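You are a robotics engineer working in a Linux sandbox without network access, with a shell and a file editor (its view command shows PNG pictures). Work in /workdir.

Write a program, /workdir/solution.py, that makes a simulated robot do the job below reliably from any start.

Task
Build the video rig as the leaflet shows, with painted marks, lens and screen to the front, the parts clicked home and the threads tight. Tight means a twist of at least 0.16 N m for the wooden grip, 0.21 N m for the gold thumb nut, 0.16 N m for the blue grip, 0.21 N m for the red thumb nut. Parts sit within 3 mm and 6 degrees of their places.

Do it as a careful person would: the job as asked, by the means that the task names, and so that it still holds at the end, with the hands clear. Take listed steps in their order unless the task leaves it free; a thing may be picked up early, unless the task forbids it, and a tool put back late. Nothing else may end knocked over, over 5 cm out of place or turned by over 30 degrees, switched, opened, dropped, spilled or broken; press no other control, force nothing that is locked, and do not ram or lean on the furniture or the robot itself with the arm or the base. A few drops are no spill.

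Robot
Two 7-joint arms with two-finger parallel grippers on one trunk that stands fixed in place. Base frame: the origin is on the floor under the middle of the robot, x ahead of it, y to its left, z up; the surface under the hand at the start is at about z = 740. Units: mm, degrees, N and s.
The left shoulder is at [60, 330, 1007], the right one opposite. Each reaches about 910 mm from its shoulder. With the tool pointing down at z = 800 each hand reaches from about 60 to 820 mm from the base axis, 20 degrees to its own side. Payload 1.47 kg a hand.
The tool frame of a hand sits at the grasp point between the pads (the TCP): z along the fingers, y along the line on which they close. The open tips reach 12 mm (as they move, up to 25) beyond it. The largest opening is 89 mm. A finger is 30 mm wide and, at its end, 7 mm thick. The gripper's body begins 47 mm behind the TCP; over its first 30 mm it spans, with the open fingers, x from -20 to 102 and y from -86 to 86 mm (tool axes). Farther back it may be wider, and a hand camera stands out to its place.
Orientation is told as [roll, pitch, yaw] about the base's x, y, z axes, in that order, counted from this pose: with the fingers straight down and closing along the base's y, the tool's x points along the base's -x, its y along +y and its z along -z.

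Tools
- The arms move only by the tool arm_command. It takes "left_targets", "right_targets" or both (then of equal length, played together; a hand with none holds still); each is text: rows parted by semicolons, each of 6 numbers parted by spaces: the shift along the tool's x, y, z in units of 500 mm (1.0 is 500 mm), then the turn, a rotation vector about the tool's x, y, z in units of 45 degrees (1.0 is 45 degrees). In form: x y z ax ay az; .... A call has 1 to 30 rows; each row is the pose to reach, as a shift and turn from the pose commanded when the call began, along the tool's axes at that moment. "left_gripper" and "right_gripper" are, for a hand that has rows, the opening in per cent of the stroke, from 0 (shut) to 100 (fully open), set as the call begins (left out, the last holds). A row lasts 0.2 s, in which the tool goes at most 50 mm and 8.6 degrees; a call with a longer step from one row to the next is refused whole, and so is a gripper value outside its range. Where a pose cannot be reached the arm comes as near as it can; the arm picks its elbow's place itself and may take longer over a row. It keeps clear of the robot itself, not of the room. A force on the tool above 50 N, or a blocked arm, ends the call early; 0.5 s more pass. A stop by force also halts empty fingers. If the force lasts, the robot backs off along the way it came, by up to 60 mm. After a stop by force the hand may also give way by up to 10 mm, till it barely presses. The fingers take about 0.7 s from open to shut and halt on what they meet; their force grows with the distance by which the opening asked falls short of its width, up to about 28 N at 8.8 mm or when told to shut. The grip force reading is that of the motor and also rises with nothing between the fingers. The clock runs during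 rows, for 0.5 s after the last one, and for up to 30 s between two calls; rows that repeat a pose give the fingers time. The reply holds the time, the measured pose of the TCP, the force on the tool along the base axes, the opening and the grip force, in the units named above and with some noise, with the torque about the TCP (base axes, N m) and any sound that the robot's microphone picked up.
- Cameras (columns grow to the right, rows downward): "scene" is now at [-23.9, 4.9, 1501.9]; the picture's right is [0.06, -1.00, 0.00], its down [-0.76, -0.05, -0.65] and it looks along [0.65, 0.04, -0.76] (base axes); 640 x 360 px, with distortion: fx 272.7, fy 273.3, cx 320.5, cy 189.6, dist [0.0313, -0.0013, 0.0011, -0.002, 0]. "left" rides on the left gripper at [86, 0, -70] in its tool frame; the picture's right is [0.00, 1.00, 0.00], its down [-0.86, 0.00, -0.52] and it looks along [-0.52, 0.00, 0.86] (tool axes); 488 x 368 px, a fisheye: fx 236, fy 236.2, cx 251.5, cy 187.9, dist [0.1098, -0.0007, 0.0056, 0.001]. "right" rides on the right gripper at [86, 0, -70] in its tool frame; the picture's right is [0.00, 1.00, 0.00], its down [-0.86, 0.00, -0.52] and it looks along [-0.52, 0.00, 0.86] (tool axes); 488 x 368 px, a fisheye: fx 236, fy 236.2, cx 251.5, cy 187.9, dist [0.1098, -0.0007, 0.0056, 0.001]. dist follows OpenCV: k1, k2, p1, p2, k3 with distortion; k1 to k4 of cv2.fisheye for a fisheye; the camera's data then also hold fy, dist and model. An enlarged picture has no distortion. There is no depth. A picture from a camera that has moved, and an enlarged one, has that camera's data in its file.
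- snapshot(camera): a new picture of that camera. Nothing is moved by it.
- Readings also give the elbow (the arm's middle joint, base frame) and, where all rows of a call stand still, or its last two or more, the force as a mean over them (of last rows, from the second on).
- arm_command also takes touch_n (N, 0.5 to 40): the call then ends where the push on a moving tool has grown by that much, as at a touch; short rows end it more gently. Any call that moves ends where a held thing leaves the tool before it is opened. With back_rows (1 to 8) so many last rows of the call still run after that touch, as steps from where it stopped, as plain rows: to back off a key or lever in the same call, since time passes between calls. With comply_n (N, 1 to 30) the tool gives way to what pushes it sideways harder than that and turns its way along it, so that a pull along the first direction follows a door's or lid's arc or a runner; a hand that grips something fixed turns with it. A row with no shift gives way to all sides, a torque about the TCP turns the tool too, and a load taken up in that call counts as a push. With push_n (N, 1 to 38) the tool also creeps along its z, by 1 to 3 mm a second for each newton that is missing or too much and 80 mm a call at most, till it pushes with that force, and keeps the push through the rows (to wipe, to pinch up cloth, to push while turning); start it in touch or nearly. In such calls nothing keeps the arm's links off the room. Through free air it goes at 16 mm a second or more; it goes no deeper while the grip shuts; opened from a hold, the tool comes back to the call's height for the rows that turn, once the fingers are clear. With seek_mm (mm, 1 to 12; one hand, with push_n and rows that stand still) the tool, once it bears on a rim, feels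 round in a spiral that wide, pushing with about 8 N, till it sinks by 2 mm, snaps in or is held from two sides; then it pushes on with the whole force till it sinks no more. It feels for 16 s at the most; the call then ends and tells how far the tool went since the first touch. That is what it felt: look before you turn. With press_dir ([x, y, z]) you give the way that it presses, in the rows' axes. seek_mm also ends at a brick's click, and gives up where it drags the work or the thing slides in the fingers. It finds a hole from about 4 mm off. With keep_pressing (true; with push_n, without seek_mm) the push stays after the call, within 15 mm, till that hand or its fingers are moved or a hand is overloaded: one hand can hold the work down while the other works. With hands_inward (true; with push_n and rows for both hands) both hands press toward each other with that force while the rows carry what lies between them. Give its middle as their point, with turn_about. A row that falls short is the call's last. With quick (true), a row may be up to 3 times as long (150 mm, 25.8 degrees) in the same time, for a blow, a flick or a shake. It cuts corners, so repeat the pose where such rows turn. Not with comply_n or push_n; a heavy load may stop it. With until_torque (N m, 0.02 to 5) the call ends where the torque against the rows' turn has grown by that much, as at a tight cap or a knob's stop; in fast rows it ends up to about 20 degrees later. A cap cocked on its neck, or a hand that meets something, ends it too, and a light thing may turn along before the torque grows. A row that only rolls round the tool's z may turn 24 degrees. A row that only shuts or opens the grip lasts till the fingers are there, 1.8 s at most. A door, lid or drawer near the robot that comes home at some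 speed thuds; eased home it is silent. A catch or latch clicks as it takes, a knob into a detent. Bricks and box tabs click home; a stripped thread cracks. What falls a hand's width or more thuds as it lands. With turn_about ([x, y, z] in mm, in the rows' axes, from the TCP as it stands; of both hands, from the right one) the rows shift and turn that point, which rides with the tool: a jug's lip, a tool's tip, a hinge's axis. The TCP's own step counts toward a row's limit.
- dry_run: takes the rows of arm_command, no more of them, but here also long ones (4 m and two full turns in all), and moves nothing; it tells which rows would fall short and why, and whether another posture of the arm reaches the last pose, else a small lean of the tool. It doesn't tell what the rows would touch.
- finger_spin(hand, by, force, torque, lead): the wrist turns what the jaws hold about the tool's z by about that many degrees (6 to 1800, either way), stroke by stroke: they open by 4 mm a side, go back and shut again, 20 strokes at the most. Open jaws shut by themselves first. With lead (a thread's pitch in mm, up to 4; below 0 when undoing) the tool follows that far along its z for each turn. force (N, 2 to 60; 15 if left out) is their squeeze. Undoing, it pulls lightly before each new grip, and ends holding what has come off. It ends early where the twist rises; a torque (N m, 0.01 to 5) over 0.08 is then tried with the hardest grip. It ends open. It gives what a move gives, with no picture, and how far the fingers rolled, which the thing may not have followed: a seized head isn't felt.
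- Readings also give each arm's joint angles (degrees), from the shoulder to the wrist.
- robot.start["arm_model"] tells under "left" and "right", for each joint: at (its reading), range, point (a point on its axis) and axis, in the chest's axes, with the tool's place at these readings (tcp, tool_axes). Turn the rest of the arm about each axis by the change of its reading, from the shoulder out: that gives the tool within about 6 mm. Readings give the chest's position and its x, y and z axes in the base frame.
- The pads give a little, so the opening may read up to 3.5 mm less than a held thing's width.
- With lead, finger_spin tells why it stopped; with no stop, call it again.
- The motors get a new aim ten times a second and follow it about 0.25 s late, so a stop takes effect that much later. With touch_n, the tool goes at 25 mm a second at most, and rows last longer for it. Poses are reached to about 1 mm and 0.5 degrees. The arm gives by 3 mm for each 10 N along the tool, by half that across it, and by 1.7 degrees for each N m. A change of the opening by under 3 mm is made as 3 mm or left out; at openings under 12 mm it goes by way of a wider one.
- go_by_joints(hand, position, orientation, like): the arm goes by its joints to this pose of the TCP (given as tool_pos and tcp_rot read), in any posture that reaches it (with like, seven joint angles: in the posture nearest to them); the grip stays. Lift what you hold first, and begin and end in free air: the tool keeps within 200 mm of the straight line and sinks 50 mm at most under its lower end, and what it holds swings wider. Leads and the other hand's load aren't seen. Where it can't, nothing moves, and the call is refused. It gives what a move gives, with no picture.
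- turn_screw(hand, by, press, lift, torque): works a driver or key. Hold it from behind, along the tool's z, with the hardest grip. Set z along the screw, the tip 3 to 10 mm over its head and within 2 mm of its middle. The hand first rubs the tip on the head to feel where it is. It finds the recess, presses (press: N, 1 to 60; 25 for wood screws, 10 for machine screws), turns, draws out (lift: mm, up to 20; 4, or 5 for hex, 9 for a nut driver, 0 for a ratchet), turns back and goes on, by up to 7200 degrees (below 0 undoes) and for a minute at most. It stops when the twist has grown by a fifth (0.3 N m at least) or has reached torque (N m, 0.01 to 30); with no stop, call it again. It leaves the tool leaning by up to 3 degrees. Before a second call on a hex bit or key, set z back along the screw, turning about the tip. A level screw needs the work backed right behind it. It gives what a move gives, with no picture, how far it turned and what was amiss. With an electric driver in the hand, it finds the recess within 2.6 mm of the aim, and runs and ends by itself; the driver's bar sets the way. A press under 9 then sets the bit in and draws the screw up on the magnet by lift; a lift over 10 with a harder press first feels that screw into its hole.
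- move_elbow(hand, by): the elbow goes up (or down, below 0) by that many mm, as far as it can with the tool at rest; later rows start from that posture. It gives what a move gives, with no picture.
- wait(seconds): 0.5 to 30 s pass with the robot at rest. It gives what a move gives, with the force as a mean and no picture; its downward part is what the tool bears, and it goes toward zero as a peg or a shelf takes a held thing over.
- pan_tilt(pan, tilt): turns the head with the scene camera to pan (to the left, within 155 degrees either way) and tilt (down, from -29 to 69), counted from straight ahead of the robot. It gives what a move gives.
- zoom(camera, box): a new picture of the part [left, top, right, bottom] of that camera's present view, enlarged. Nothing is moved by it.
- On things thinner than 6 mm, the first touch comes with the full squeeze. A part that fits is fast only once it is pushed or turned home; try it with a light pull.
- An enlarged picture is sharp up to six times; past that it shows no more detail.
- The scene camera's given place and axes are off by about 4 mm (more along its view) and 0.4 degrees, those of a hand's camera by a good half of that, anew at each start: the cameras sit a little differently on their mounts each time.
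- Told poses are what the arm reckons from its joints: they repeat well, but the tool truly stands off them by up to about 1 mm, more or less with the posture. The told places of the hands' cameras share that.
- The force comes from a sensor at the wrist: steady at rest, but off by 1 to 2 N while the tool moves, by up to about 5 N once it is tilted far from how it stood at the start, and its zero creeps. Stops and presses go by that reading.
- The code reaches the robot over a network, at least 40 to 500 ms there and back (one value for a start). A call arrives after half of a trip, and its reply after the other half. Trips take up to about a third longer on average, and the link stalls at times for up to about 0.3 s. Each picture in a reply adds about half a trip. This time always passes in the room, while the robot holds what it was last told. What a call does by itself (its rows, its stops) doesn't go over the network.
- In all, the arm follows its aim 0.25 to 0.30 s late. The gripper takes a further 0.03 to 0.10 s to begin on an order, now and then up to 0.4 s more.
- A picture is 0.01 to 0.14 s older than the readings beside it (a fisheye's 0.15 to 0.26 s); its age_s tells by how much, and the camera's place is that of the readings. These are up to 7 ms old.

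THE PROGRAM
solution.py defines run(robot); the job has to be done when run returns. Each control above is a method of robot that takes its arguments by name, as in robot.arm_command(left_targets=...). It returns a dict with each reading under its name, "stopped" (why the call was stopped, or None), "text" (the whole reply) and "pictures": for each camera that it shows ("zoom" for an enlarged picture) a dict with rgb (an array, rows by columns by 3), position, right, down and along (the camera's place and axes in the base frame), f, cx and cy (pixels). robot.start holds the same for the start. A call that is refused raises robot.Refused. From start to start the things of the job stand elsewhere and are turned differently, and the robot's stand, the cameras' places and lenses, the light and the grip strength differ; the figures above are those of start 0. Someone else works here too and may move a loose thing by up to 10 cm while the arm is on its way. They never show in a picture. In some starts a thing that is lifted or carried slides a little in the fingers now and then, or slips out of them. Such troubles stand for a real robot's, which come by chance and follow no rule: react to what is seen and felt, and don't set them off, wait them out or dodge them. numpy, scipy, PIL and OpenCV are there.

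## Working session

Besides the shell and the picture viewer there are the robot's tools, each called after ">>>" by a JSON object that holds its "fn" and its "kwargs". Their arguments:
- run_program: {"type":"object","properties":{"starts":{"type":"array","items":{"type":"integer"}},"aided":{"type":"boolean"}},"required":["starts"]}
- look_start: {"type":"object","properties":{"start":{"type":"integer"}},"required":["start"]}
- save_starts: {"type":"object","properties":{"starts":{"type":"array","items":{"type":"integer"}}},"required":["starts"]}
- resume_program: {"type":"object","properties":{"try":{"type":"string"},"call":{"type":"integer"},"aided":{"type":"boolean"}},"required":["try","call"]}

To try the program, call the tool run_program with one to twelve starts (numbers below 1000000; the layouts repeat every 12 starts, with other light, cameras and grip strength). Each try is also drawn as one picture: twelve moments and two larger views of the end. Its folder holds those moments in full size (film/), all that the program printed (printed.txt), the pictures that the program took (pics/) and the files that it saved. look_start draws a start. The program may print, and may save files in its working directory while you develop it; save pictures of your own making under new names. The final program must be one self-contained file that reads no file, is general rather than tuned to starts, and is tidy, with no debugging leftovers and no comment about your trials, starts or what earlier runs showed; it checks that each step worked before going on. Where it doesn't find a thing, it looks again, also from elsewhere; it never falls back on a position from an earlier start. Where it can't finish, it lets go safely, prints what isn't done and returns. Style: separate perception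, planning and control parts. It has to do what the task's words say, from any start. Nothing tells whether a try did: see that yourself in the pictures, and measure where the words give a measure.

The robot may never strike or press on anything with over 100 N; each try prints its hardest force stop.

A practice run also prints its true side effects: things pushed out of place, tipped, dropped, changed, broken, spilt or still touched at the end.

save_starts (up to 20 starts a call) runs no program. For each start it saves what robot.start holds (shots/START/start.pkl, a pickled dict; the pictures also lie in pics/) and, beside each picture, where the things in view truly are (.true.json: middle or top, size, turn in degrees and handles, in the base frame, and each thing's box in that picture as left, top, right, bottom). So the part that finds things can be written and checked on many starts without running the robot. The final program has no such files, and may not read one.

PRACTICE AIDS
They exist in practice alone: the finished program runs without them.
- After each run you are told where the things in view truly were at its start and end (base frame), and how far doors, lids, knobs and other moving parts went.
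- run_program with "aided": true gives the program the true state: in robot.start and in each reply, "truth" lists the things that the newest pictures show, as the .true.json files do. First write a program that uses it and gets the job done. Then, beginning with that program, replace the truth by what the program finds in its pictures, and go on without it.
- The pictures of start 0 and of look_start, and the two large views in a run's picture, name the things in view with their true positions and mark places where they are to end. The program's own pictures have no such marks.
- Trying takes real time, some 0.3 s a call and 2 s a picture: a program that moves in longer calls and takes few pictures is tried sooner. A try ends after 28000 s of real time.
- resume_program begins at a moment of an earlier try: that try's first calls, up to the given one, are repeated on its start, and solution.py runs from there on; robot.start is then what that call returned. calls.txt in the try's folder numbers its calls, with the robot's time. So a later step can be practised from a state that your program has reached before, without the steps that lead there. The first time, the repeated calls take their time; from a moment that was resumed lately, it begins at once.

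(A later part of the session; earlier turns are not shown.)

```bash
cd /workdir; sed -n 1,420p src/f_planning.py
```

```text
# ======================================================================================================
# Planning: what is known, and how much room there is
# ======================================================================================================

class Blocked(Trouble):
    """No grasp of a part is free."""


class OutOfReach(Trouble):
    """The arm cannot get somewhere from its present posture."""


@dataclass
class Scene:
    ground: Ground
    rig: dict                   # the things built in so far, by part; the base plate comes first
    loose: dict                 # the parts that lie about, as far as their places are known
    fixtures: list
    clutter: np.ndarray         # points on stands and unknown things
    site: np.ndarray            # the base plate's pose for the build
    lost: dict = field(default_factory=dict)    # the parts that have gone astray, as they were last known

    def things(self, *but):
        return [t for t in [*self.rig.values(), *self.loose.values(), *self.fixtures] if t.part not in but]

    def seat(self, part):
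        return self.rig[PARTS[part.parent]].pose @ pose(part.seat)

    def move_rig(self, T):
        """Takes the base plate to the place and heading of this pose, and what is on it with it."""
        plate = self.rig[PLATE].pose
        motion = pose((*T[:2, 3], plate[2, 3]), rot(rotvec(T[:3, :3]) * Z)) @ np.linalg.inv(plate)
        for thing in self.rig.values():
            thing.pose = motion @ thing.pose

    def floor(self, level):
        """The ground with the rig on it, as far as that is under this level."""
        points = np.vstack([thing.skin for thing in self.rig.values()])
        return Relief(self.ground, points[points[:, 2] < max(level, self.site[2, 3] + 20)])

    def obstacles(self, *but, extra=()):
        return Obstacles(self.ground, [self.clutter, *(thing.skin for thing in self.things(*but)), *extra])

    def pare_clutter(self, thing):
        """Forgets the clutter nearest to a thing, so that the fingers may brush it aside."""
        distances = cKDTree(thing.skin).query(self.clutter)[0]
        self.clutter = self.clutter[distances > min(distances.min(initial=np.inf), 30) + 7]

    def ahead(self, part=None):
        """The scene as it will be when it is this part's turn, or at the end."""
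        later = Scene(self.ground, {t.part: Thing(t.part, t.pose) for t in self.rig.values()}, dict(self.loose),
                      self.fixtures, self.clutter, self.site)
        later.move_rig(self.site)
        for earlier in itertools.takewhile(lambda other: other is not part, KIT):
            later.rig.setdefault(earlier, Thing(earlier, later.seat(earlier)))
            later.loose.pop(earlier, None)
        return later


@lru_cache(None)
def swept_boxes(width, spread):
    """Middles and half sizes of the boxes that the hand fills while it opens this much from this width."""
    narrow, wide = hand_boxes(width), hand_boxes(min(width + spread, STROKE))
    low, high = np.minimum(narrow[:, 0], wide[:, 0]), np.maximum(narrow[:, 1], wide[:, 1])
    extra = np.where(np.arange(len(low)) < 2, 0.0, np.where(np.arange(len(low)) < 7, 1.5, 5.0))[:, None]
    return ((low + high) / 2).astype(np.float32), ((high - low) / 2 + extra).astype(np.float32)


def lowest(ups, width, spread):
    """The height of the hand's lowest point, from the third rows of tool poses."""
    middles, halves = swept_boxes(width, spread)
    up = np.stack([ups[..., 0], -np.abs(ups[..., 1]), ups[..., 2]], -1)
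    return ups[..., 3] + (up @ middles.T - np.abs(up) @ halves.T).min(-1)


def box_gaps(local, middles, halves):
    """The least distance, axis by axis, from points in the tool's frame to the hand's mirrored boxes."""
    x, y, z = local.T[:, :, None]
    return np.maximum(np.maximum(np.abs(x - middles[:, 0]) - halves[:, 0], np.abs(np.abs(y) - middles[:, 1]) - halves[:, 1]),
                      np.abs(z - middles[:, 2]) - halves[:, 2]).min(initial=99.0)


@lru_cache(None)
def hand_points(opening):
    """Points all through the hand, in the tool's frame."""
    points = np.vstack([list(itertools.product(*(np.linspace(a, b, int((b - a) / 12) + 2) for a, b in box.T)))
                        for box in hand_boxes(opening)])
    return np.vstack([points, points * [1, -1, 1]]).astype(np.float32)


class Obstacles:
    """The ground, and points on everything that stands on it."""

    def __init__(self, ground, clouds):
        points = np.vstack(clouds)
        keys = np.floor(points / 2.5).astype(np.int64) @ [1 << 40, 1 << 20, 1]
        self.ground, self.points = ground, points[np.unique(keys, return_index=True)[1]].astype(np.float32)

    def near(self, place, radius=420.0):
        other = copy.copy(self)
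        other.points = self.points[np.linalg.norm(self.points[:, :2] - place[:2], axis=1) < radius]
        return other

    def headroom(self, tool, width, spread):
        """How far the hand is above the ground, with a margin round the mat."""
        middles, halves = swept_boxes(width, spread)
        points = corners(np.stack([middles - halves, middles + halves], 1)).reshape(-1, 3)
        points = apply(tool, np.vstack([points, points * [1, -1, 1]]))
        return (points[:, 2] - self.ground.height(points, -4.0)).min()

    def room(self, hand, tool, width, spread=0.0):
        """How far the hand and the forearm are from the things (up to 25 mm)."""
        local = (self.points - tool[:3, 3].astype(np.float32)) @ tool[:3, :3].astype(np.float32)
        local = local[(local[:, 2] < 50) & (np.abs(local[:, 1]) < 115) & (np.abs(local[:, 0] - 27) < 115)]
        room = min(25.0, box_gaps(local, *swept_boxes(width, spread)))
        wrist = posture(hand, tool)[2]
        high = self.points[self.points[:, 2] > wrist[2] - 90] - wrist
        along = unit(shoulder(hand) + 150 * Z - wrist)
        aside = high - np.outer(np.maximum(high @ along, 0), along)
        return min(room, np.linalg.norm(aside, axis=1).min(initial=99.0) - 62)

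    def room_for(self, part, T):
        """How far the box round a part is from the things."""
        shape = part.shape
        local = apply(inv(T), self.near(T[:3, 3], 2 * shape.radius + 60).points)
        return (np.abs(local - shape.middle) - (shape.high - shape.low) / 2).max(1).min(initial=99.0)


# ======================================================================================================
# Planning: paths
# ======================================================================================================

def line(A, B, step=40.0, turn=7.5):
    """Poses on the straight way from A (left out) to B."""
    distance, degrees = gap(A, B)
    count = int(max(1, np.ceil(distance / step), np.ceil(degrees / turn)))
    return between(A, B, np.arange(1, count + 1) / count)


def backed(T, by):
    return T @ pose(-by * Z)


def swing(hand, A, B):
    """The same, turning the way round that the wrist can go; None if the arm cannot follow."""
    tilts = [np.cross(-Z, T[:3, 2]) for T in (A, B)]
    tilts = [unit(tilt) * lean(T) for tilt, T in zip(tilts, (A, B))]
    first, last = (rotvec(rot(-tilt) @ T[:3, :3] @ DOWN)[2] for tilt, T in zip(tilts, (A, B)))
    for yaw in sorted(last - first + np.array([-360, 0, 360]), key=abs)[:2]:
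        count = int(max(gap(A, B)[0] / 40, (abs(yaw) + np.linalg.norm(tilts[1] - tilts[0])) / 8)) + 1
        share = np.arange(1, count + 1)[:, None] / count
        poses = pose(A[:3, 3] + share * (B[:3, 3] - A[:3, 3]),
                     rot(tilts[0] + share * (tilts[1] - tilts[0])) @ rot((first + share * yaw) * Z) @ DOWN)
        rolls = posture(hand, np.vstack([A[None], poses]))[1]
        if reaches(hand, poses, 0, 180).all() and np.abs(np.diff(rolls)).max() < 90:
            return poses
    return None


def raised(hand, T, level):
    """The pose at this height, drawn toward the shoulder as far as the arm's length demands."""
    T = shifted(T, max(0.0, level - T[2, 3]) * Z)
    for _ in range(4):
        T = shifted(T, unit((shoulder(hand) - T[:3, 3]) * [1, 1, 0]) * max(0.0, 6 - posture(hand, T)[0]))
    return T


def arch(hand, start, end, obstacles, opening, load):
    """The lowest clear way up, across and down, as tool poses, or None; load is a thing in the tool's frame."""
    def room(T):
        free = min(obstacles.room(hand, T, opening), obstacles.headroom(T, opening, 0.0))
        if load is None:
            return free
        held = T @ load.pose
        return min(free, obstacles.room_for(load.part, held), obstacles.ground.clearance(load.part, held) + 5)

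    least = [min(room(T), 4.0) - 1.5 for T in (start, end)]
    for level in np.arange(min(start[2, 3], end[2, 3]), max(1180, start[2, 3] + 1, end[2, 3] + 1), 20):
        up, over = raised(hand, start, level), raised(hand, end, level)
        across = swing(hand, up, over)
        if across is None or any(room(T) < 16 for T in [*across[::-1], up]):
            continue
        halfway = [between(A, B, [0.5])[0] for A, B in zip([up, *across], across)]
        rise, drop = line(start, up, 15), line(over, end, 15)
        if all(room(T) > margin for poses, margin in ((halfway, 14), (rise, least[0]), (drop, least[1])) for T in poses):
            rise = [*line(start, up), up] if gap(start, up)[0] > 1 else []
            drop = [over, *line(over, end, 30)] if gap(over, end)[0] > 1 else []
            return np.array([*rise, *across, *drop])
    return None


def route(hand, start, end, obstacles, opening, load=None):
    """The same, if need be by way of a pose high in front of the robot."""
    aloft = upright_tool((500, 170 * SIDE[hand], 1100), 180 - 20 * SIDE[hand])
    for stops in [start, end], [start, aloft, end]:
        legs = [arch(hand, A, B, obstacles, opening, load) for A, B in zip(stops, stops[1:])]
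        if all(leg is not None for leg in legs):
            return np.vstack(legs)
    raise OutOfReach("there is no clear way for the hand")


def way_up(hand, start, obstacles, opening):
    """The clearest way to a pose high above everything: back along the fingers as far as need be, then up."""
    rated = []
    for by in (0, 30, 60, 100):
        turning = backed(start, by)
        way = np.array([*line(start, turning, 20), *line(turning, raised(hand, turning, 1120), 30)])
        rated.append((min(10, *(obstacles.room(hand, T, opening) for T in way[1:])) - by / 50, way))
    return max(rated, key=lambda pair: pair[0])[1]


def viewpoints(hand, target, distance, obstacles, elevations=(50, 65, 80, 89)):
    """Tool poses from which the hand's camera sees a point from this far, past the fingers."""
    azimuth, elevation, spin = np.array(list(itertools.product(range(0, 360, 20), elevations, range(0, 360, 30)))).T
    R = rot(np.outer(azimuth, Z)) @ rot(np.outer(elevation - 90, Y)) @ DOWN @ rot(np.outer(spin, Z))
    tools = pose(target - distance * R[:, :, 2], R @ rot(-12 * X)) @ inv(HAND_CAMERA)
    nearby = obstacles.near(target, distance + 350)
    return np.array([T for T in tools[reaches(hand, tools, 25, 140) & (lean(tools) < 45)]
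                     if nearby.headroom(T, STROKE, 0.0) > 22 and nearby.room(hand, T, STROKE) > 22]).reshape(-1, 4, 4)


def plan_view(place, normal, scene, part):
    """A hand, and a pose from which its camera sees a place on a face of a part; None if there is none."""
    options = []
    for hand in HANDS if normal[2] > -0.3 else ():
        for tool in viewpoints(hand, place, 190, scene.obstacles(), (35, 50, 70)):
            eye = (tool @ HAND_CAMERA)[:3, 3]
            options.append((angle(eye - place, normal) + np.linalg.norm(place - shoulder(hand)) / 15, hand, tool, eye))
    for _, hand, tool, eye in sorted(options, key=lambda option: option[0]):
        if angle(eye - place, normal) < 62 and unhidden((place + 2 * normal)[None], eye, scene.things(part))[0]:
            return hand, tool
    return None


def varied(tools, count, bias=0.0):
    """A few of the poses that differ as much as they can; the first is the most upright one, given a bias for each."""
    chosen = [tools[np.argmin(lean(tools) + bias)]] if len(tools) else []
    while 0 < len(chosen) < min(count, len(tools)):
        chosen.append(tools[np.argmax(np.min([gap(tools, T)[1] + angle(tools[:, :3, 2], T[:3, 2]) for T in chosen], 0))])
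    return chosen


# ======================================================================================================
# Planning: grasps and regrasps
# ======================================================================================================

GRASP = np.dtype([("pose", float, (4, 4)), ("width", float), ("cost", float), ("centre", float, 3), ("skim", bool)])
STANDOFF, LIFT, HOVER = 60.0, 28.0, 8.0
REGRASP_COST, HANDOVER_COST = 2.5, 6.0
THIN = 6.0


def pinches(part):
    """Pairs of opposite faces with room for a finger on each: the axis, the width, and points midway between them."""
    shape = part.shape
    for axis in (0, 2) if part.turns >= 4 else (0, 1, 2):
        closing, counts = np.eye(3)[axis], (shape.high - shape.low) // 3
        scales = [[0.0] if i == axis else shape.middle[i] + 1.5 * np.arange(-counts[i], counts[i] + 1) for i in range(3)]
        cells = np.array(list(itertools.product(*scales)))
        faces = {1: [], -1: []}
        for outward, found in faces.items():
            levels = {round((outward * v[:, axis]).max(), 2) for v, _ in shape.pieces[:shape.solids]}
            for level in sorted(a * outward for a in levels if not any(0 < b - a < 0.7 for b in levels)):
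                filled = [shape.distance(cells + (level + step * outward) * closing) < 0 for step in (-part.give, 0.5, 4, 8, 12)]
                if (axis, level) not in part.tender:
                    found.append((level, filled[0] & ~np.any(filled[1:], 0)))
        for (low, near), (high, far) in itertools.product(faces[-1], faces[1]):
            if 1.5 < high - low < 80 and np.sum(near & far) > 24:
                yield closing, round(float(high - low), 1), cells[near & far] + (low + high) / 2 * closing


def grasps_from(part, R, width, cells):
    """Firm grasps on a pair of faces with the tool turned so: for each depth the best and the outermost ones."""
    mass, weight = part.bulk
    local, skin = cells @ R, (part.shape.skin @ R).astype(np.float32)
    middles, halves = swept_boxes(width + 1, 6.0)
    sides = part.shape.middle @ R[:, 0] + np.clip(part.shape.radius / 7, 4, 7) * np.arange(-9, 10)
    for depth in (6, 9, 13, 19, 28):
        found = []
        for side in sides:
            band = local[np.abs(local[:, 0] - side) < 14]
            tip = band[:, 2].min(initial=np.inf) + depth
            contact = band[band[:, 2] < tip - 1]
            if len(contact) < 12 or tip > band[:, 2].max() + 4:
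                continue
            centre, twist = contact.mean(0), 36 * np.sqrt(contact.var(0).sum())
            strain = weight * np.linalg.norm((centre - mass @ R)[::2]) / twist
            cost = 3 * strain + 110 / twist + 1.5 / (tip - centre[2]) + 6 / len(contact) + ((centre[0] - side) / 12) ** 2
            origin = np.float32([side, centre[1], tip - fingertip(width)])
            if strain < 0.5 and cost < 2.6 and box_gaps(skin - origin, middles, halves + np.float32([2, 0, 2])) > 0:
                found.append((pose(R @ origin, R), width, cost, R @ centre, False))
        if found:
            costs = np.array([grasp[2] for grasp in found])
            good = np.nonzero(costs < costs.min() + 0.6)[0]
            yield from (found[i] for i in sorted({good[0], costs.argmin(), good[-1]}))


def skimming_grasps(part):
    """Grasps by the edges of a thin part that lies flat, with the fingertips on the ground."""
    size, mass = part.shape.high - part.shape.low, part.bulk[0]
    places = [(Y, z * Z) for z in np.linspace(-3, 0.45 * size[2], 4)] + [(Z, part.shape.middle)]
    for ahead, (closing, centre) in itertools.product((X, -X), places) if size[0] < THIN else ():
        width = round(size @ closing, 1)
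        if width < 78:
            origin = centre + (size[0] / 2 - 0.3 - fingertip(width)) * ahead
            yield pose(origin, np.c_[np.cross(closing, ahead), closing, ahead]), width, 3 + np.linalg.norm(centre - mass) / 10, centre, True


@lru_cache(None)
def grasps_of(part):
    """Records of: the tool's pose in the part's frame, the width, a cost, the contact's middle, and if it skims the ground."""
    found = list(skimming_grasps(part))
    for (closing, width, cells), turn in itertools.product(pinches(part), range(0, 360, 15)):
        ahead = rot(turn * closing) @ np.roll(closing, 1)
        found += grasps_from(part, np.c_[np.cross(closing, ahead), closing, ahead], width, cells)
    found += [(T @ pose(R=rot(180 * Z)), *rest) for T, *rest in found]
    return np.array(found, GRASP).view(np.recarray)


def least_headroom(grasps):
    return np.where(grasps.skim, -2.0, 1.2)


def posture_costs(hand, tools, easy_lean=45.0):
    slack, roll, _ = posture(hand, tools)
    return np.where(reaches(hand, tools), (lean(tools) / easy_lean) ** 2.5 + 4 / np.maximum(slack, 4) + 0.4 * (roll / 150) ** 4, np.inf)


def hold_costs(part, T, grasps, floor, rise=LIFT, easy_lean=45.0):
    """For each spin of a part in this pose, each hand and each grasp: what the posture costs; inf if it is impossible."""
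    poses = T @ part.spins
    costs = np.full((len(poses), 2, len(grasps)), np.inf, np.float32)
    ups = poses[:, 2] @ grasps.pose.transpose(2, 1, 0)
    usable = ups[2] < -0.48
    for width in np.unique(grasps.width):
        own = grasps.width == width
        usable[:, own] &= lowest(np.moveaxis(ups[..., own], 0, -1), width, 6.0) > floor + least_headroom(grasps[own])
    spin, index = np.nonzero(usable)
    tools = poses[spin] @ grasps.pose[index]
    for h, hand in enumerate(HANDS):
        cost = grasps.cost[index] / 2 + posture_costs(hand, tools, easy_lean)
        costs[spin, h, index] = np.where(reaches(hand, shifted(tools, rise * Z), 4), cost, np.inf)
    return costs


def table_cost(obstacles, hand, tool, grasp, spread):
    """What the lack of room costs at a pose for picking up or putting down."""
    if obstacles.headroom(tool, grasp.width, spread) < least_headroom(grasp) or not reaches(hand, backed(tool, STANDOFF), 2, 158):
        return np.inf
    room = min(obstacles.room(hand, T, grasp.width, spread) for T in (tool, backed(tool, 25)))
    return 2 / room if room > 1 else np.inf


def release_spread(width):
    return max(6.0, 12.5 - width)


def letting_go(obstacles, hand, tool, width, part, margin):
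    """The cost, and the height over its seat, at which the hand had best let go of a part that is safely in."""
    options = []
    for rise in (0, 2, 5, 9, 14, 20):
        if rise <= max(0, part.entry - 12):
            room = obstacles.room(hand, shifted(tool, rise * Z), width, release_spread(width))
            if room > margin:
                options.append((rise / 8 + 2 / max(room, 0.3), rise))
            if room > 5:
                break
    return min(options, default=(np.inf, None))


def seat_cost(obstacles, hand, tool, grasp, part):
    return letting_go(obstacles, hand, tool, grasp.width, part, 1.2)[0] + np.linalg.norm(grasp.centre[:2]) / 60


def seat_costs(part, seat, grasps):
    """Like hold_costs, for putting the part into its seat; a thread needs the tool on its axis, with room to turn."""
    costs = hold_costs(part, seat, grasps, 0.0, part.entry + HOVER + 12, 28.0)
    if part.joint == "thread":
        along_axis = (lean(grasps.pose) < 1) & (np.linalg.norm(grasps.pose[:, :2, 3], axis=1) < 1) & (grasps.width > 26)
        for h, hand in enumerate(HANDS):
            roll = posture(hand, (seat @ part.spins)[:, None] @ grasps.pose)[1]
            costs[:, h][~along_axis | (np.abs(roll - 105) > 20)] = np.inf
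    return costs


def in_the_way(points, scene, bar_too, margin=0.0):
    """Which points lie where the base plate slides or the hands work round the rig."""
    x, y, _ = np.moveaxis(apply(inv(scene.site), points), -1, 0)
    y = np.abs(y) - margin
    return (x > -140 - margin) & (y < 128) | bar_too & (np.abs(x - STUD_X) < 62 + margin) & (y < 215)


def rests(part, scene, wanted, faces=None, detour=3.0):
    """Poses in which a part could be put down on free, even ground, clear of the rig, near the wanted places.
    A millimetre more of room is worth this detour."""
    ground, shape = scene.ground, part.shape
    faces = faces or [down for down, topple in part.faces if topple > 10 or part.turns == ROUND]
    taken = cKDTree(scene.obstacles(part).points[::3, :2])
    grid = np.array(list(itertools.product(range(320, 740, 15), range(-540, 600, 15), [0.0])))
    half = min(np.sort(shape.high - shape.low)[1] / 2 + 6, 45)
    free = taken.query(grid[:, :2], distance_upper_bound=120)[0].clip(0, 120)
    usable = (free > half + 16) & (np.abs(ground.inside_mat(grid)) > half) & ~in_the_way(grid, scene, True, half)
    yaws = [np.arange(0, 360 / part.turns if abs(down[2]) > 0.99 else 360, 30) for down in faces]
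    R = np.vstack([rot(np.outer(yaw, Z)) @ rot(aligning(down, -Z)) for yaw, down in zip(yaws, faces)])
    found = {}
    for place in wanted:
        remoteness = np.linalg.norm(grid[:, :2] - place[:2], axis=1) - detour * free
        for spot in np.nonzero(usable)[0][np.argsort(remoteness[usable])][:400:3]:
            poses = ground.settled(part, pose(grid[spot] - R @ shape.middle, R))
            points = apply(poses, feet(part))
            inside = ground.inside_mat(points)
            good = ((inside.min(1) > 4) | (inside.max(1) < -20)) & (points[..., 0].min(1) > 285)
            good &= ~in_the_way(points, scene, True).any(1)
            good[good] = np.isinf(taken.query(points[good][..., :2], distance_upper_bound=20)[0]).all(1)
            if good.any():
                found[spot] = poses[good]
                break
    return [T for poses in found.values() for T in poses]
```

```bash
cd /workdir; sed -n 420,777p src/f_planning.py
```

```text
    return [T for poses in found.values() for T in poses]


@dataclass
class Transfer:
    """One grasp, and the poses of the part from which and to which it leads."""
    hand: str
    grasp: np.record
    spread: float
    source: np.ndarray
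    target: np.ndarray
    final: bool
    cost: float
    onward: "Transfer" = None   # set if the other hand takes the part over in the air


def cheapest_chain(costs, least_stops):
    """From costs by site, hand and grasp (site 0 is the start, 1 the seat, the others are stops on the table):
    the site, hand and grasp at each picking up and putting down, and the sum."""
    onward, values = [costs[1]], []
    for _ in range(3 if len(costs) > 2 else 0):
        values.append((costs[2:] + onward[-1]).min((1, 2)))
        onward.append((costs[2:] + values[-1][:, None, None]).min(0) + REGRASP_COST)
    totals = [(costs[0] + cost).min() if stops >= least_stops else np.inf for stops, cost in enumerate(onward)]
    chain, site = [], 0
    for stops in range(np.argmin(totals), -1, -1) if np.isfinite(min(totals)) else ():
        hold = np.unravel_index(np.argmin(costs[site] + onward[stops]), costs[1].shape)
        chain.append((site, *hold))
        site = 2 + np.argmin(costs[(slice(2, None), *hold)] + values[stops - 1]) if stops else 1
        chain.append((site, *hold))
    return chain, min(totals)


class Regrasps:
    """Plans a part's way to its seat, with stops on the table if need be; room is checked only where it matters."""

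    def __init__(self, thing, scene, shunned=(), spread=11.0):
        self.part, self.scene, self.shunned, self.spread = thing.part, scene, shunned, spread
        self.grasps, later = grasps_of(self.part), scene.ahead(self.part)
        self.sites = [thing.pose, later.seat(self.part)]
        self.costs = [hold_costs(self.part, thing.pose, self.grasps, scene.ground.height(thing.middle, 30)),
                      seat_costs(self.part, self.sites[1], self.grasps)]
        self.obstacles, self.at_seat = scene.obstacles(self.part), later.obstacles(self.part)
        self.checked = set()

    def check(self, site, spin, h, index):
        """Adds the cost of the room there, for this grasp and for those that differ from it only by a shift."""
        part, grasps, hand = self.part, self.grasps, HANDS[h]
        obstacles = (self.at_seat if site == 1 else self.obstacles).near(self.sites[site][:3, 3], 330)
        alike = (grasps.width == grasps.width[index]) & (gap(grasps.pose, grasps.pose[index])[1] < 1)
        for i in np.nonzero(alike & np.isfinite(self.costs[site][spin, h]))[0]:
            tool = self.sites[site] @ part.spins[spin] @ grasps.pose[i]
            cost = (seat_cost(obstacles, hand, tool, grasps[i], part) if site == 1
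                    else table_cost(obstacles, hand, tool, grasps[i], self.spread))
            failures = sum(other == hand and np.less(gap(tool, T), (10, 20)).all() for other, T in self.shunned)
            self.costs[site][spin, h, i] += cost + 2 * failures
            self.checked.add((site, spin, h, i))

    def can_pick(self):
        """Whether there is room for any grasp of the part where it lies."""
        costs = self.costs[0]
        for flat in np.argsort(costs, axis=None)[:min(np.isfinite(costs).sum(), 1500)]:
            hold = np.unravel_index(flat, costs.shape)
            if (0, *hold) not in self.checked:
                self.check(0, *hold)
            if np.isfinite(costs[hold]):
                return True
        return False

    def cheapest(self, costs, least, least_stops):
        chain, total = cheapest_chain(least, least_stops)
        return [(site, costs[site][:, h, index].argmin(), h, index) for site, h, index in chain], total

    def search(self, least_stops):
        """The first transfer of the cheapest chain in which there is room for every hold, or None."""
        least = np.array([cost.min(0) for cost in self.costs])
        for _ in range(200):
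            holds, total = self.cheapest(self.costs, least, least_stops)
            if self.checked.issuperset(holds):
                break
            for hold in holds:
                if hold not in self.checked:
                    self.check(*hold)
                    least[hold[0]] = self.costs[hold[0]].min(0)
        else:
            sure = [np.full_like(cost, np.inf) for cost in self.costs]
            for site, *hold in self.checked:
                sure[site][tuple(hold)] = self.costs[site][tuple(hold)]
            holds, total = self.cheapest(sure, np.array([cost.min(0) for cost in sure]), least_stops)
        return self.transfer(*holds[:2], total) if holds else None

    def transfer(self, first, second, cost):
        source, target = (self.sites[site] @ self.part.spins[spin] for site, spin, _, _ in (first, second))
        return Transfer(HANDS[first[2]], self.grasps[first[3]], self.spread, source, target, second[0] == 1, cost)

    def first_transfer(self, aside=False):
        """The next transfer, or None. With aside, the part is first put down somewhere else."""
        best = None if aside else self.search(0)
        here = self.sites[0][:3, 3]
        near = [here, 410 * X, 470 * X + np.sign(here[1]) * 280 * Y]
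        wide = [np.array([x, y]) for x in (370, 560) for y in (-420, -250, 250, 420)]
        for places, detour, good_enough in (near, 3, REGRASP_COST + 2), (wide, 1.5, 14):
            if best and best.cost < good_enough + self.costs[1].min():
                break
            self.add_stops(places, None, detour)
            best = self.search(int(aside)) or best
        return best

    def add_stops(self, places, faces, detour=3.0):
        for T in rests(self.part, self.scene, places, faces, detour):
            self.sites.append(T)
            self.costs.append(hold_costs(self.part, T, self.grasps, self.scene.ground.height(T[:3, 3])))


def hands_apart(first, first_width, second, second_width):
    """How far two hands in these poses stay from each other while they open a little."""
    gaps = []
    for A, own, B, other in (first, first_width, second, second_width), (second, second_width, first, first_width):
        points = apply((inv(A) @ B).astype(np.float32), hand_points(round(other + 3)))
        gaps.append(box_gaps(points[points[:, 2] < 45], *swept_boxes(own, 11.0)))
    return min(gaps)


def meeting(hand, given, taken):
    """The cost, and the pose in the air, at which a part held in one grasp is best taken in another by the other hand."""
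    down, side = unit(given[:3, 2] + taken[:3, 2]), unit(given[:3, 2] - taken[:3, 2])
    level = Rotation.align_vectors([-Z, -SIDE[hand] * Y], [down, side])[0].as_matrix()
    yaw, pitch, roll = np.array(list(itertools.product(range(-45, 46, 15), (-20, 0), (-12, 0, 12))), float).T
    R = rot(np.outer(yaw, Z)) @ rot(np.outer(pitch, Y)) @ rot(np.outer(roll, X)) @ level
    poses = pose([450, 0, 940] - R @ taken[:3, 3], R)
    costs = (yaw / 45) ** 2
    for either, tools in (hand, poses @ given), (OTHER[hand], poses @ taken):
        costs = np.where(reaches(either, backed(tools, STANDOFF)), costs + posture_costs(either, tools, 60.0), np.inf)
    return costs.min(), poses[costs.argmin()]


def spun(grasp, spin):
    """The same grasp on another one of a part's like sides."""
    return np.array([(spin @ grasp.pose, grasp.width, grasp.cost, apply(spin, grasp.centre), grasp.skim)], GRASP).view(np.recarray)[0]


def crossing(poses, other):
    """Whether two hands could hold a part in these grasps at once, as far as their directions tell."""
    return np.abs(angle(poses[..., :3, 2], other[:3, 2]) - 112) < 42


class Handovers(Regrasps):
    """The same for a way whose last leg begins in the air, where one hand takes the part from the other."""

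    def __init__(self, thing, scene, shunned=(), spread=11.0):
        super().__init__(thing, scene, shunned, spread)
        part, seat, costs = self.part, self.sites[1], self.costs[1]
        for flat in np.argsort(costs, axis=None)[:400]:
            hold = np.unravel_index(flat, costs.shape)
            if np.isfinite(costs[hold]) and (1, *hold) not in self.checked:
                super().check(1, *hold)
        self.last_legs = [[], []]       # by the hand that gives
        for cost, spin, h, index in sorted((float(costs[hold[1:]]), *hold[1:]) for hold in self.checked):
            for side in part.spins[::max(1, part.turns // 4)] if cost < np.inf and len(self.last_legs[1 - h]) < 40 else ():
                target = seat @ part.spins[spin] @ inv(side)
                self.last_legs[1 - h].append(Transfer(HANDS[h], spun(self.grasps[index], side), 11.0, None, target, True, cost))
        self.costs[1], self.checked, self.meetings = np.full((1, 2, len(self.grasps)), np.inf, np.float32), set(), {}
        for h, legs in enumerate(self.last_legs):
            for leg in legs[::-1]:
                self.costs[1][0, h, crossing(self.grasps.pose, leg.grasp.pose)] = HANDOVER_COST + leg.cost

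    def check(self, site, spin, h, index):
        if site != 1:
            return super().check(site, spin, h, index)
        grasp, self.costs[1][0, h, index] = self.grasps[index], np.inf
        self.checked.add((1, 0, h, index))
        for leg in self.last_legs[h]:
            taken = leg.grasp
            if crossing(grasp.pose, taken.pose) and hands_apart(grasp.pose, grasp.width, taken.pose, taken.width) > 3.5:
                extra, T = meeting(HANDS[h], grasp.pose, taken.pose)
                if extra < np.inf:
                    self.costs[1][0, h, index] = HANDOVER_COST + leg.cost + extra
                    self.meetings[h, index] = replace(leg, source=T)
                    break

    def transfer(self, first, second, cost):
        transfer = super().transfer(first, second, cost)
        if not transfer.final:
            return transfer
        onward = self.meetings[first[2:]]
        return replace(transfer, target=onward.source, final=False, onward=onward)


def tumbled(part, downs):
    """The part's own directions that point down once it has come to rest, if it is let go with these down."""
    points = part.shape.vertices - part.bulk[0]
    for _ in range(160):
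        lowest_points = points[(downs @ points.T).argmax(-1)]
        downs = unit(downs - 0.015 * unit(lowest_points - downs * np.sum(lowest_points * downs, -1, keepdims=True)))
    return downs


def come_to_rest(thing, ground):
    """The pose in which a part will lie that has been let go on the ground."""
    turn = aligning(thing.pose[:3, :3] @ tumbled(thing.part, -thing.pose[2, :3]), -Z)
    return ground.settled(thing.part, turned(thing.pose, turn * (np.linalg.norm(turn) > 12), thing.middle))


class Tumbles(Regrasps):
    """The last resort for a part that can be picked up, but not brought to its seat: it is put down so that it tips over."""

    def __init__(self, thing, scene, shunned=(), spread=11.0):
        super().__init__(thing, scene, shunned, spread)
        self.costs[1] = np.zeros((1, 2, len(self.grasps)), np.float32)
        self.checked = set(itertools.product([1], [0], range(2), range(len(self.grasps))))

    def first_transfer(self, aside=False):
        part, here, downs = self.part, self.sites[0], sphere(30)
        ends = tumbled(part, downs)
        other = angle(ends[:, None], part.spins[:, :3, :3] @ -here[2, :3]).min(1) > 30
        upright = angle(ends, -Z) < 10
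        choices = [[-here[2, :3]]] if aside else [downs[other & upright & (angle(downs, -Z) < 50)], downs[other]]
        for faces in choices if aside or here[2, 2] < 0.98 else ():
            if len(faces):
                self.add_stops([here[:3, 3], 470 * X + np.sign(here[1, 3]) * 280 * Y], list(faces))
                transfer = self.search(1)
                if transfer:
                    return transfer
        return None


def plan_transfer(thing, scene, shunned, aside):
    """The next transfer of a loose part: by way of the table if that will do, else by way of the other hand."""
    for kind, spread in itertools.product((Regrasps, Handovers, Tumbles), (11.0, 6.0)):
        planner = kind(thing, scene, shunned, spread)
        transfer = planner.first_transfer(aside) if planner.can_pick() else None
        if transfer:
            return transfer
    raise Blocked("no grasp is free")


def neighbours(thing, scene):
    """The loose things close to this one: first those whose removal frees the most grasps."""
    part, tree = thing.part, cKDTree(thing.skin[:, :2])
    grasps = grasps_of(part)
    holds = np.argwhere(np.isfinite(hold_costs(part, thing.pose, grasps, scene.ground.level)))
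    rated = []
    for other in scene.loose.values():
        distance = tree.query(other.skin[::5, :2])[0].min()
        if other is not thing and distance < 80 and len(holds):
            alone = Obstacles(scene.ground, [other.skin])
            rooms = [alone.room(HANDS[h], thing.pose @ part.spins[spin] @ grasps.pose[i], grasps.width[i], 11.0)
                     for spin, h, i in thinned(holds, 60)]
            rated.append((np.mean(np.less(rooms, 1.5)) - distance / 1000, other))
    return [other for share, other in sorted(rated, key=lambda pair: -pair[0]) if share > 0]


def on_tool_axis(grip):
    """Whether a held part would turn on the spot when the wrist rolls."""
    return np.linalg.norm(grip.load.pose[:2, 3]) < 2.2 + grip.load.pose[2, 3] / 40 and lean(grip.load.pose) < 4


def rest_cost(grip, T, obstacles):
    """What it costs to put a held part down in this pose."""
    tool = T @ inv(grip.load.pose)
    if not (reaches(grip.hand, tool, 8, 157) and reaches(grip.hand, shifted(tool, 15 * Z), 2, 157)):
        return np.inf
    return (lean(tool) / 45) ** 2 + table_cost(obstacles, grip.hand, shifted(tool, 2.5 * Z), grip.grasp, 11.0)


def fits_there(grip, T, scene):
    return np.isfinite(rest_cost(grip, T, scene.obstacles()))


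def easiest_rest(grip, held, scene):
    """Where to put down a held part that cannot go where it was meant to; at worst, it is set down as it hangs."""
    part, obstacles = held.part, scene.obstacles()
    near = held.middle, shoulder(grip.hand) * [7, 0.6, 0]
    wide = [held.middle] + [np.array([x, SIDE[grip.hand] * y]) for x in (390, 480, 600) for y in (60, 280, 450)]
    for faces, (wanted, detour) in itertools.product((None, [-held.pose[2, :3]]), ((near, 3), (wide, 0.7))):
        places = rests(part, scene, wanted, faces, detour)
        poses = [T @ spin for T in places for spin in part.spins[::max(1, part.turns // 8)]]
        poses.sort(key=lambda T: gap(T, held.pose)[0] / 4 + gap(T, held.pose)[1] + 2 * lean(T @ inv(grip.load.pose)))
        for T in poses:
            if np.isfinite(rest_cost(grip, T, obstacles)):
                return T
    raise Trouble("there is no place to put it down")


def pressing_poses(thing, point, frame, hands, tilts):
    """Hands, and poses in which their shut fingertips touch a point on top of a thing; the best come first."""
    options, own = [], Obstacles(None, [thing.skin])
    for hand, yaw, tilt, aside in itertools.product(hands, range(0, 360, 15), tilts, (0, 5, -5, 10, -10)):
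        R = frame @ rot(yaw * Z) @ DOWN @ rot(tilt * X)
        tool = pose(point - R @ [aside, 6.5 * np.sign(-R[2, 1]) * bool(tilt), fingertip(0)], R)
        slack, roll, _ = posture(hand, shifted(tool, 12 * Z))
        if reaches(hand, shifted(tool, 12 * Z), 8):
            cost = (2 * np.sin(np.radians(yaw)) ** 2 + (tilt / 15) ** 2 + (aside / 8) ** 2 + 6 / slack + 0.4 * (roll / 150) ** 4
                    + 0.8 * hands.index(hand))
            options.append((cost, hand, tool))
    return ((hand, tool) for _, hand, tool in sorted(options, key=lambda option: option[0])
            if own.room(hand, shifted(tool, 3 * Z), 0.0) > 1.5)


def plan_press(thing, obstacles, hands):
    """The hand and the tool's pose in which shut fingertips touch a part's top where it is pressed home."""
    point = apply(thing.pose, thing.part.press)
    obstacles = obstacles.near(point, 300)
    for hand, tool in pressing_poses(thing, point, thing.pose[:3, :3], hands, (0, 10, -10, 20, -20)):
        if obstacles.room(hand, tool, 0.0) > 1.5:
            return hand, tool
    raise Trouble("there is no room to press it home")


def ways_out(thing, scene, obstacles):
    """Shifts along the ground by which a part could slide into the open; the best come first."""
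    skin, rated = thinned(thing.skin, 200), []
    heights = obstacles.points[:, 2]
    tree = cKDTree(obstacles.points[(heights > skin[:, 2].min() + 3) & (heights < skin[:, 2].max() + 40)])
    least = min(tree.query(skin)[0].min(), 3.0) - 1
    for direction in rot(np.outer(range(0, 360, 20), Z)) @ X:
        for length in range(5, 75, 5):
            there = shifted(thing.pose, length * direction)
            distances = tree.query(skin + length * direction, distance_upper_bound=45)[0].clip(0, 45)
            if distances.min() < least or scene.ground.clearance(thing.part, there) < -3 or there[0, 3] < 320:
                break
            if length >= 20:
                remoteness = min(np.linalg.norm(there[:2, 3] - shoulder(hand)[:2]) for hand in HANDS)
                rated.append((distances.min() + distances.mean() - length / 10 - max(remoteness - 600, 0) / 2, length * direction))
    return [shift for _, shift in sorted(rated, key=lambda pair: -pair[0])]


def drags(thing, obstacles, point, shifts):
    """For the easiest way to touch this point of a part: the hand, its pose and the shifts that it can make from there."""
    for hand, tool in itertools.islice(pressing_poses(thing, point, np.eye(3), list(HANDS), (0, 15, -15, 30, -30, 45, -45)), 900):
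        if all(obstacles.room(hand, T, 0.0) > 1 for T in (tool, backed(tool, 20), backed(tool, 40))):
            free = [shift for shift in shifts if all(reaches(hand, T, 8) and obstacles.room(hand, T, 0.0) > 1
                                                     for T in line(tool, shifted(tool, shift), 12)[::-1])]
            if free:
                return hand, tool, free
    return None


def plan_drag(thing, scene):
    """A hand, the pose in which its shut fingertips touch the top of a part, and the shift that draws that into the open."""
    part, skin = thing.part, thing.skin
    obstacles = scene.obstacles(part).near(thing.middle, 380)
    shifts = ways_out(thing, scene, obstacles)[:90:3]
    off_centre = np.linalg.norm((skin - apply(thing.pose, part.bulk[0]))[:, :2], axis=1)
    room = cKDTree(obstacles.points[:, :2]).query(skin[:, :2], distance_upper_bound=40)[0].clip(0, 40)
    for merit in (-0.4 * off_centre, -1.5 * off_centre, room - 0.4 * off_centre) if shifts else ():
        found = drags(thing, obstacles, skin[np.argmax(skin[:, 2] + merit)], shifts)
        if found:
            hand, tool, shifts = found
            ends = (Thing(part, come_to_rest(Thing(part, shifted(thing.pose, shift)), scene.ground)) for shift in shifts[:8])
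            return hand, tool, next((shift for shift, end in zip(shifts, ends) if Regrasps(end, scene).can_pick()), shifts[0])
    raise Blocked("no grasp is free, and it cannot be drawn into the open")


def pushing_pose(hand):
    """The tool's pose, in the base plate's frame, in which shut fingers lie against the plate's front edge."""
    R = rot(-8 * Y) @ rot(180 * Z) @ DOWN
    return pose((PLATE.shape.low[0], 100 * SIDE[hand], 7) - R @ [15, 0, fingertip(0)], R)
```

```bash
cd /workdir; grep -n "class Ground" -A95 src/e_finding.py | head -190; grep -n "CARD\|memory" src/*.py | head
```

```text
130:class Ground:
131-    """The table and the mat on it."""
132-    level: float
133-    centre: np.ndarray
134-    axes: np.ndarray
135-    half: np.ndarray
136-
137-    def inside_mat(self, points):
138-        """How far inside the mat's edge the points are."""
139-        return (self.half - np.abs((points[..., :2] - self.centre) @ self.axes)).min(-1)
140-
141-    def height(self, points, radius=0.0):
142-        """The least height within this radius of each point."""
143-        return self.level + MAT_THICKNESS * (self.inside_mat(points) > radius)
144-
145-    def clearance(self, part, poses):
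146-        """How far above the ground a part is in these poses."""
147-        points = apply(poses, feet(part))
148-        return (points[..., 2] - self.height(points)).min(-1)
149-
150-    def settled(self, part, poses):
151-        return shifted(poses, np.multiply.outer(-self.clearance(part, poses), Z))
152-
153-    def mat(self, margin=0.0):
154-        flat = self.centre + np.array(list(itertools.product((-1, 1), repeat=2))) * (self.half + margin) @ self.axes.T
155-        return np.c_[flat, np.full(4, self.level + MAT_THICKNESS)]
156-
157-
158-class Relief(Ground):
159-    """The ground with the tops of things on it, given as points."""
160-    PITCH = 4.0
161-
162-    def __init__(self, ground, points):
163-        super().__init__(ground.level, ground.centre, ground.axes, ground.half)
164-        self.origin = points[:, :2].min(0) - 1.5 * self.PITCH
165-        cells = ((points[:, :2] - self.origin) / self.PITCH).astype(int)
166-        self.tops = np.zeros(cells.max(0) + 2)
167-        np.maximum.at(self.tops, tuple(cells.T), points[:, 2])
168-
169-    def height(self, points, radius=0.0):
170-        cells = np.clip((points[..., :2] - self.origin) / self.PITCH, 0, np.subtract(self.tops.shape, 1)).astype(int)
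171-        return np.maximum(super().height(points, radius), self.tops[cells[..., 0], cells[..., 1]])
172-
173-
174-def find_ground(views, level):
175-    xs, ys = np.arange(250, 1050, 2.0), np.arange(-800, 800, 2.0)
176-    votes = sum(view.from_above(np.where(view.distance("mat") < 10, 1, -0.6) * view.open, xs, ys, level + MAT_THICKNESS)
177-                for view in views)
178-    green = solid(votes > 0.3, 4).view(np.uint8)
179-    count, labels, stats, _ = cv2.connectedComponentsWithStats(cv2.dilate(green, np.ones((15, 15))))
180-    if count < 2:
181-        raise Trouble("the mat is not in view")
182-    i, j = np.nonzero(green * (labels == 1 + stats[1:, cv2.CC_STAT_AREA].argmax()))
183-    points = np.c_[xs[i], ys[j]]
184-    axes = rot(cv2.minAreaRect(points.astype(np.float32))[2] * Z)[:2, :2]
185-    low, high = np.percentile(points @ axes, [0.15, 99.85], axis=0)
186-    return Ground(level, axes @ (low + high) / 2, axes, (high - low) / 2 + 1)
187-
188-
189-@lru_cache(None)
190-def feet(part):
191-    shape = part.shape
192-    return np.vstack([shape.vertices[ConvexHull(shape.vertices).vertices][:64], thinned(shape.skin, 50)])
193-
194-
195-@lru_cache(None)
196-def looks(part):
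197-    """For each direction of view: points on its faces and lines, their colours, normals and directions, and their weights."""
198-    shape, table, count = part.shape, [], 72 if part.shape.radius < 100 else 160
199-    names = list(dict.fromkeys(shape.colours))
200-    for direction in DIRECTIONS:
201-        points, piece, area = shape.surface(frame_along(direction), shape.radius / 14, painted=True)
202-        index, lengths = shape.visible_edges(shape.middle + (400 + shape.radius) * direction, 250)
203-        faces, lines = (np.random.default_rng(0).choice(n, count, replace=n < count) for n in (len(points), len(index)))
204-        along = shape.edge_along[index]
205-        lengths = lengths * np.linalg.norm(np.cross(along, direction), axis=1)
206-        normals = unit(np.transpose([shape.distance(points[faces] + a) - shape.distance(points[faces] - a) for a in 0.1 * np.eye(3)]))
207-        table.append((np.vstack([points[faces], shape.edge_points[index][lines]]),
208-                      [names.index(shape.colours[i]) for i in piece[faces]], normals, along[lines],
209-                      area * len(points) / count, lengths[lines] * len(index) / count))
210-    points, colours, normals, along, areas, lengths = (np.array(column) for column in zip(*table))
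211-    return points.astype(np.float32), names, colours, normals, along.astype(np.float32), areas, lengths
212-
213-
214-def agreement(part, poses, views):
215-    """For each pose: the area (mm2) and the length of lines (mm) that agree with the views, and those in view.
216-    Steep faces of steel mirror the ground, so they do not count."""
217-    points, names, colours, normals, along, areas, lengths = looks(part)
218-    count, sums = colours.shape[1], np.zeros((4, len(poses)))
219-    for view in views:
220-        picture = view.picture
221-        pixel, grain = picture.project(apply(poses, part.shape.middle[None])[:, 0])
222-        near = np.nonzero(picture.inside(pixel, -(part.shape.radius / grain)[:, None]))[0]
223-        if not len(near):
224-            continue
225-        local = (inv(picture.pose) @ poses[near]).astype(np.float32)
src/b_parts.py:222:ORANGE, TEAL, CARD = (14.6, 29.7, 43.7), (14.4, 39.5, 47.5), (2.1, 23.8, 31.7)
src/b_parts.py:234:    Part("memory card", card_model(CARD, "blue"), "camera", (4, -38, 44.7), 20.3,
src/b_parts.py:235:         turns=2, press=(0, 0, 32), mark=label(CARD)),
```

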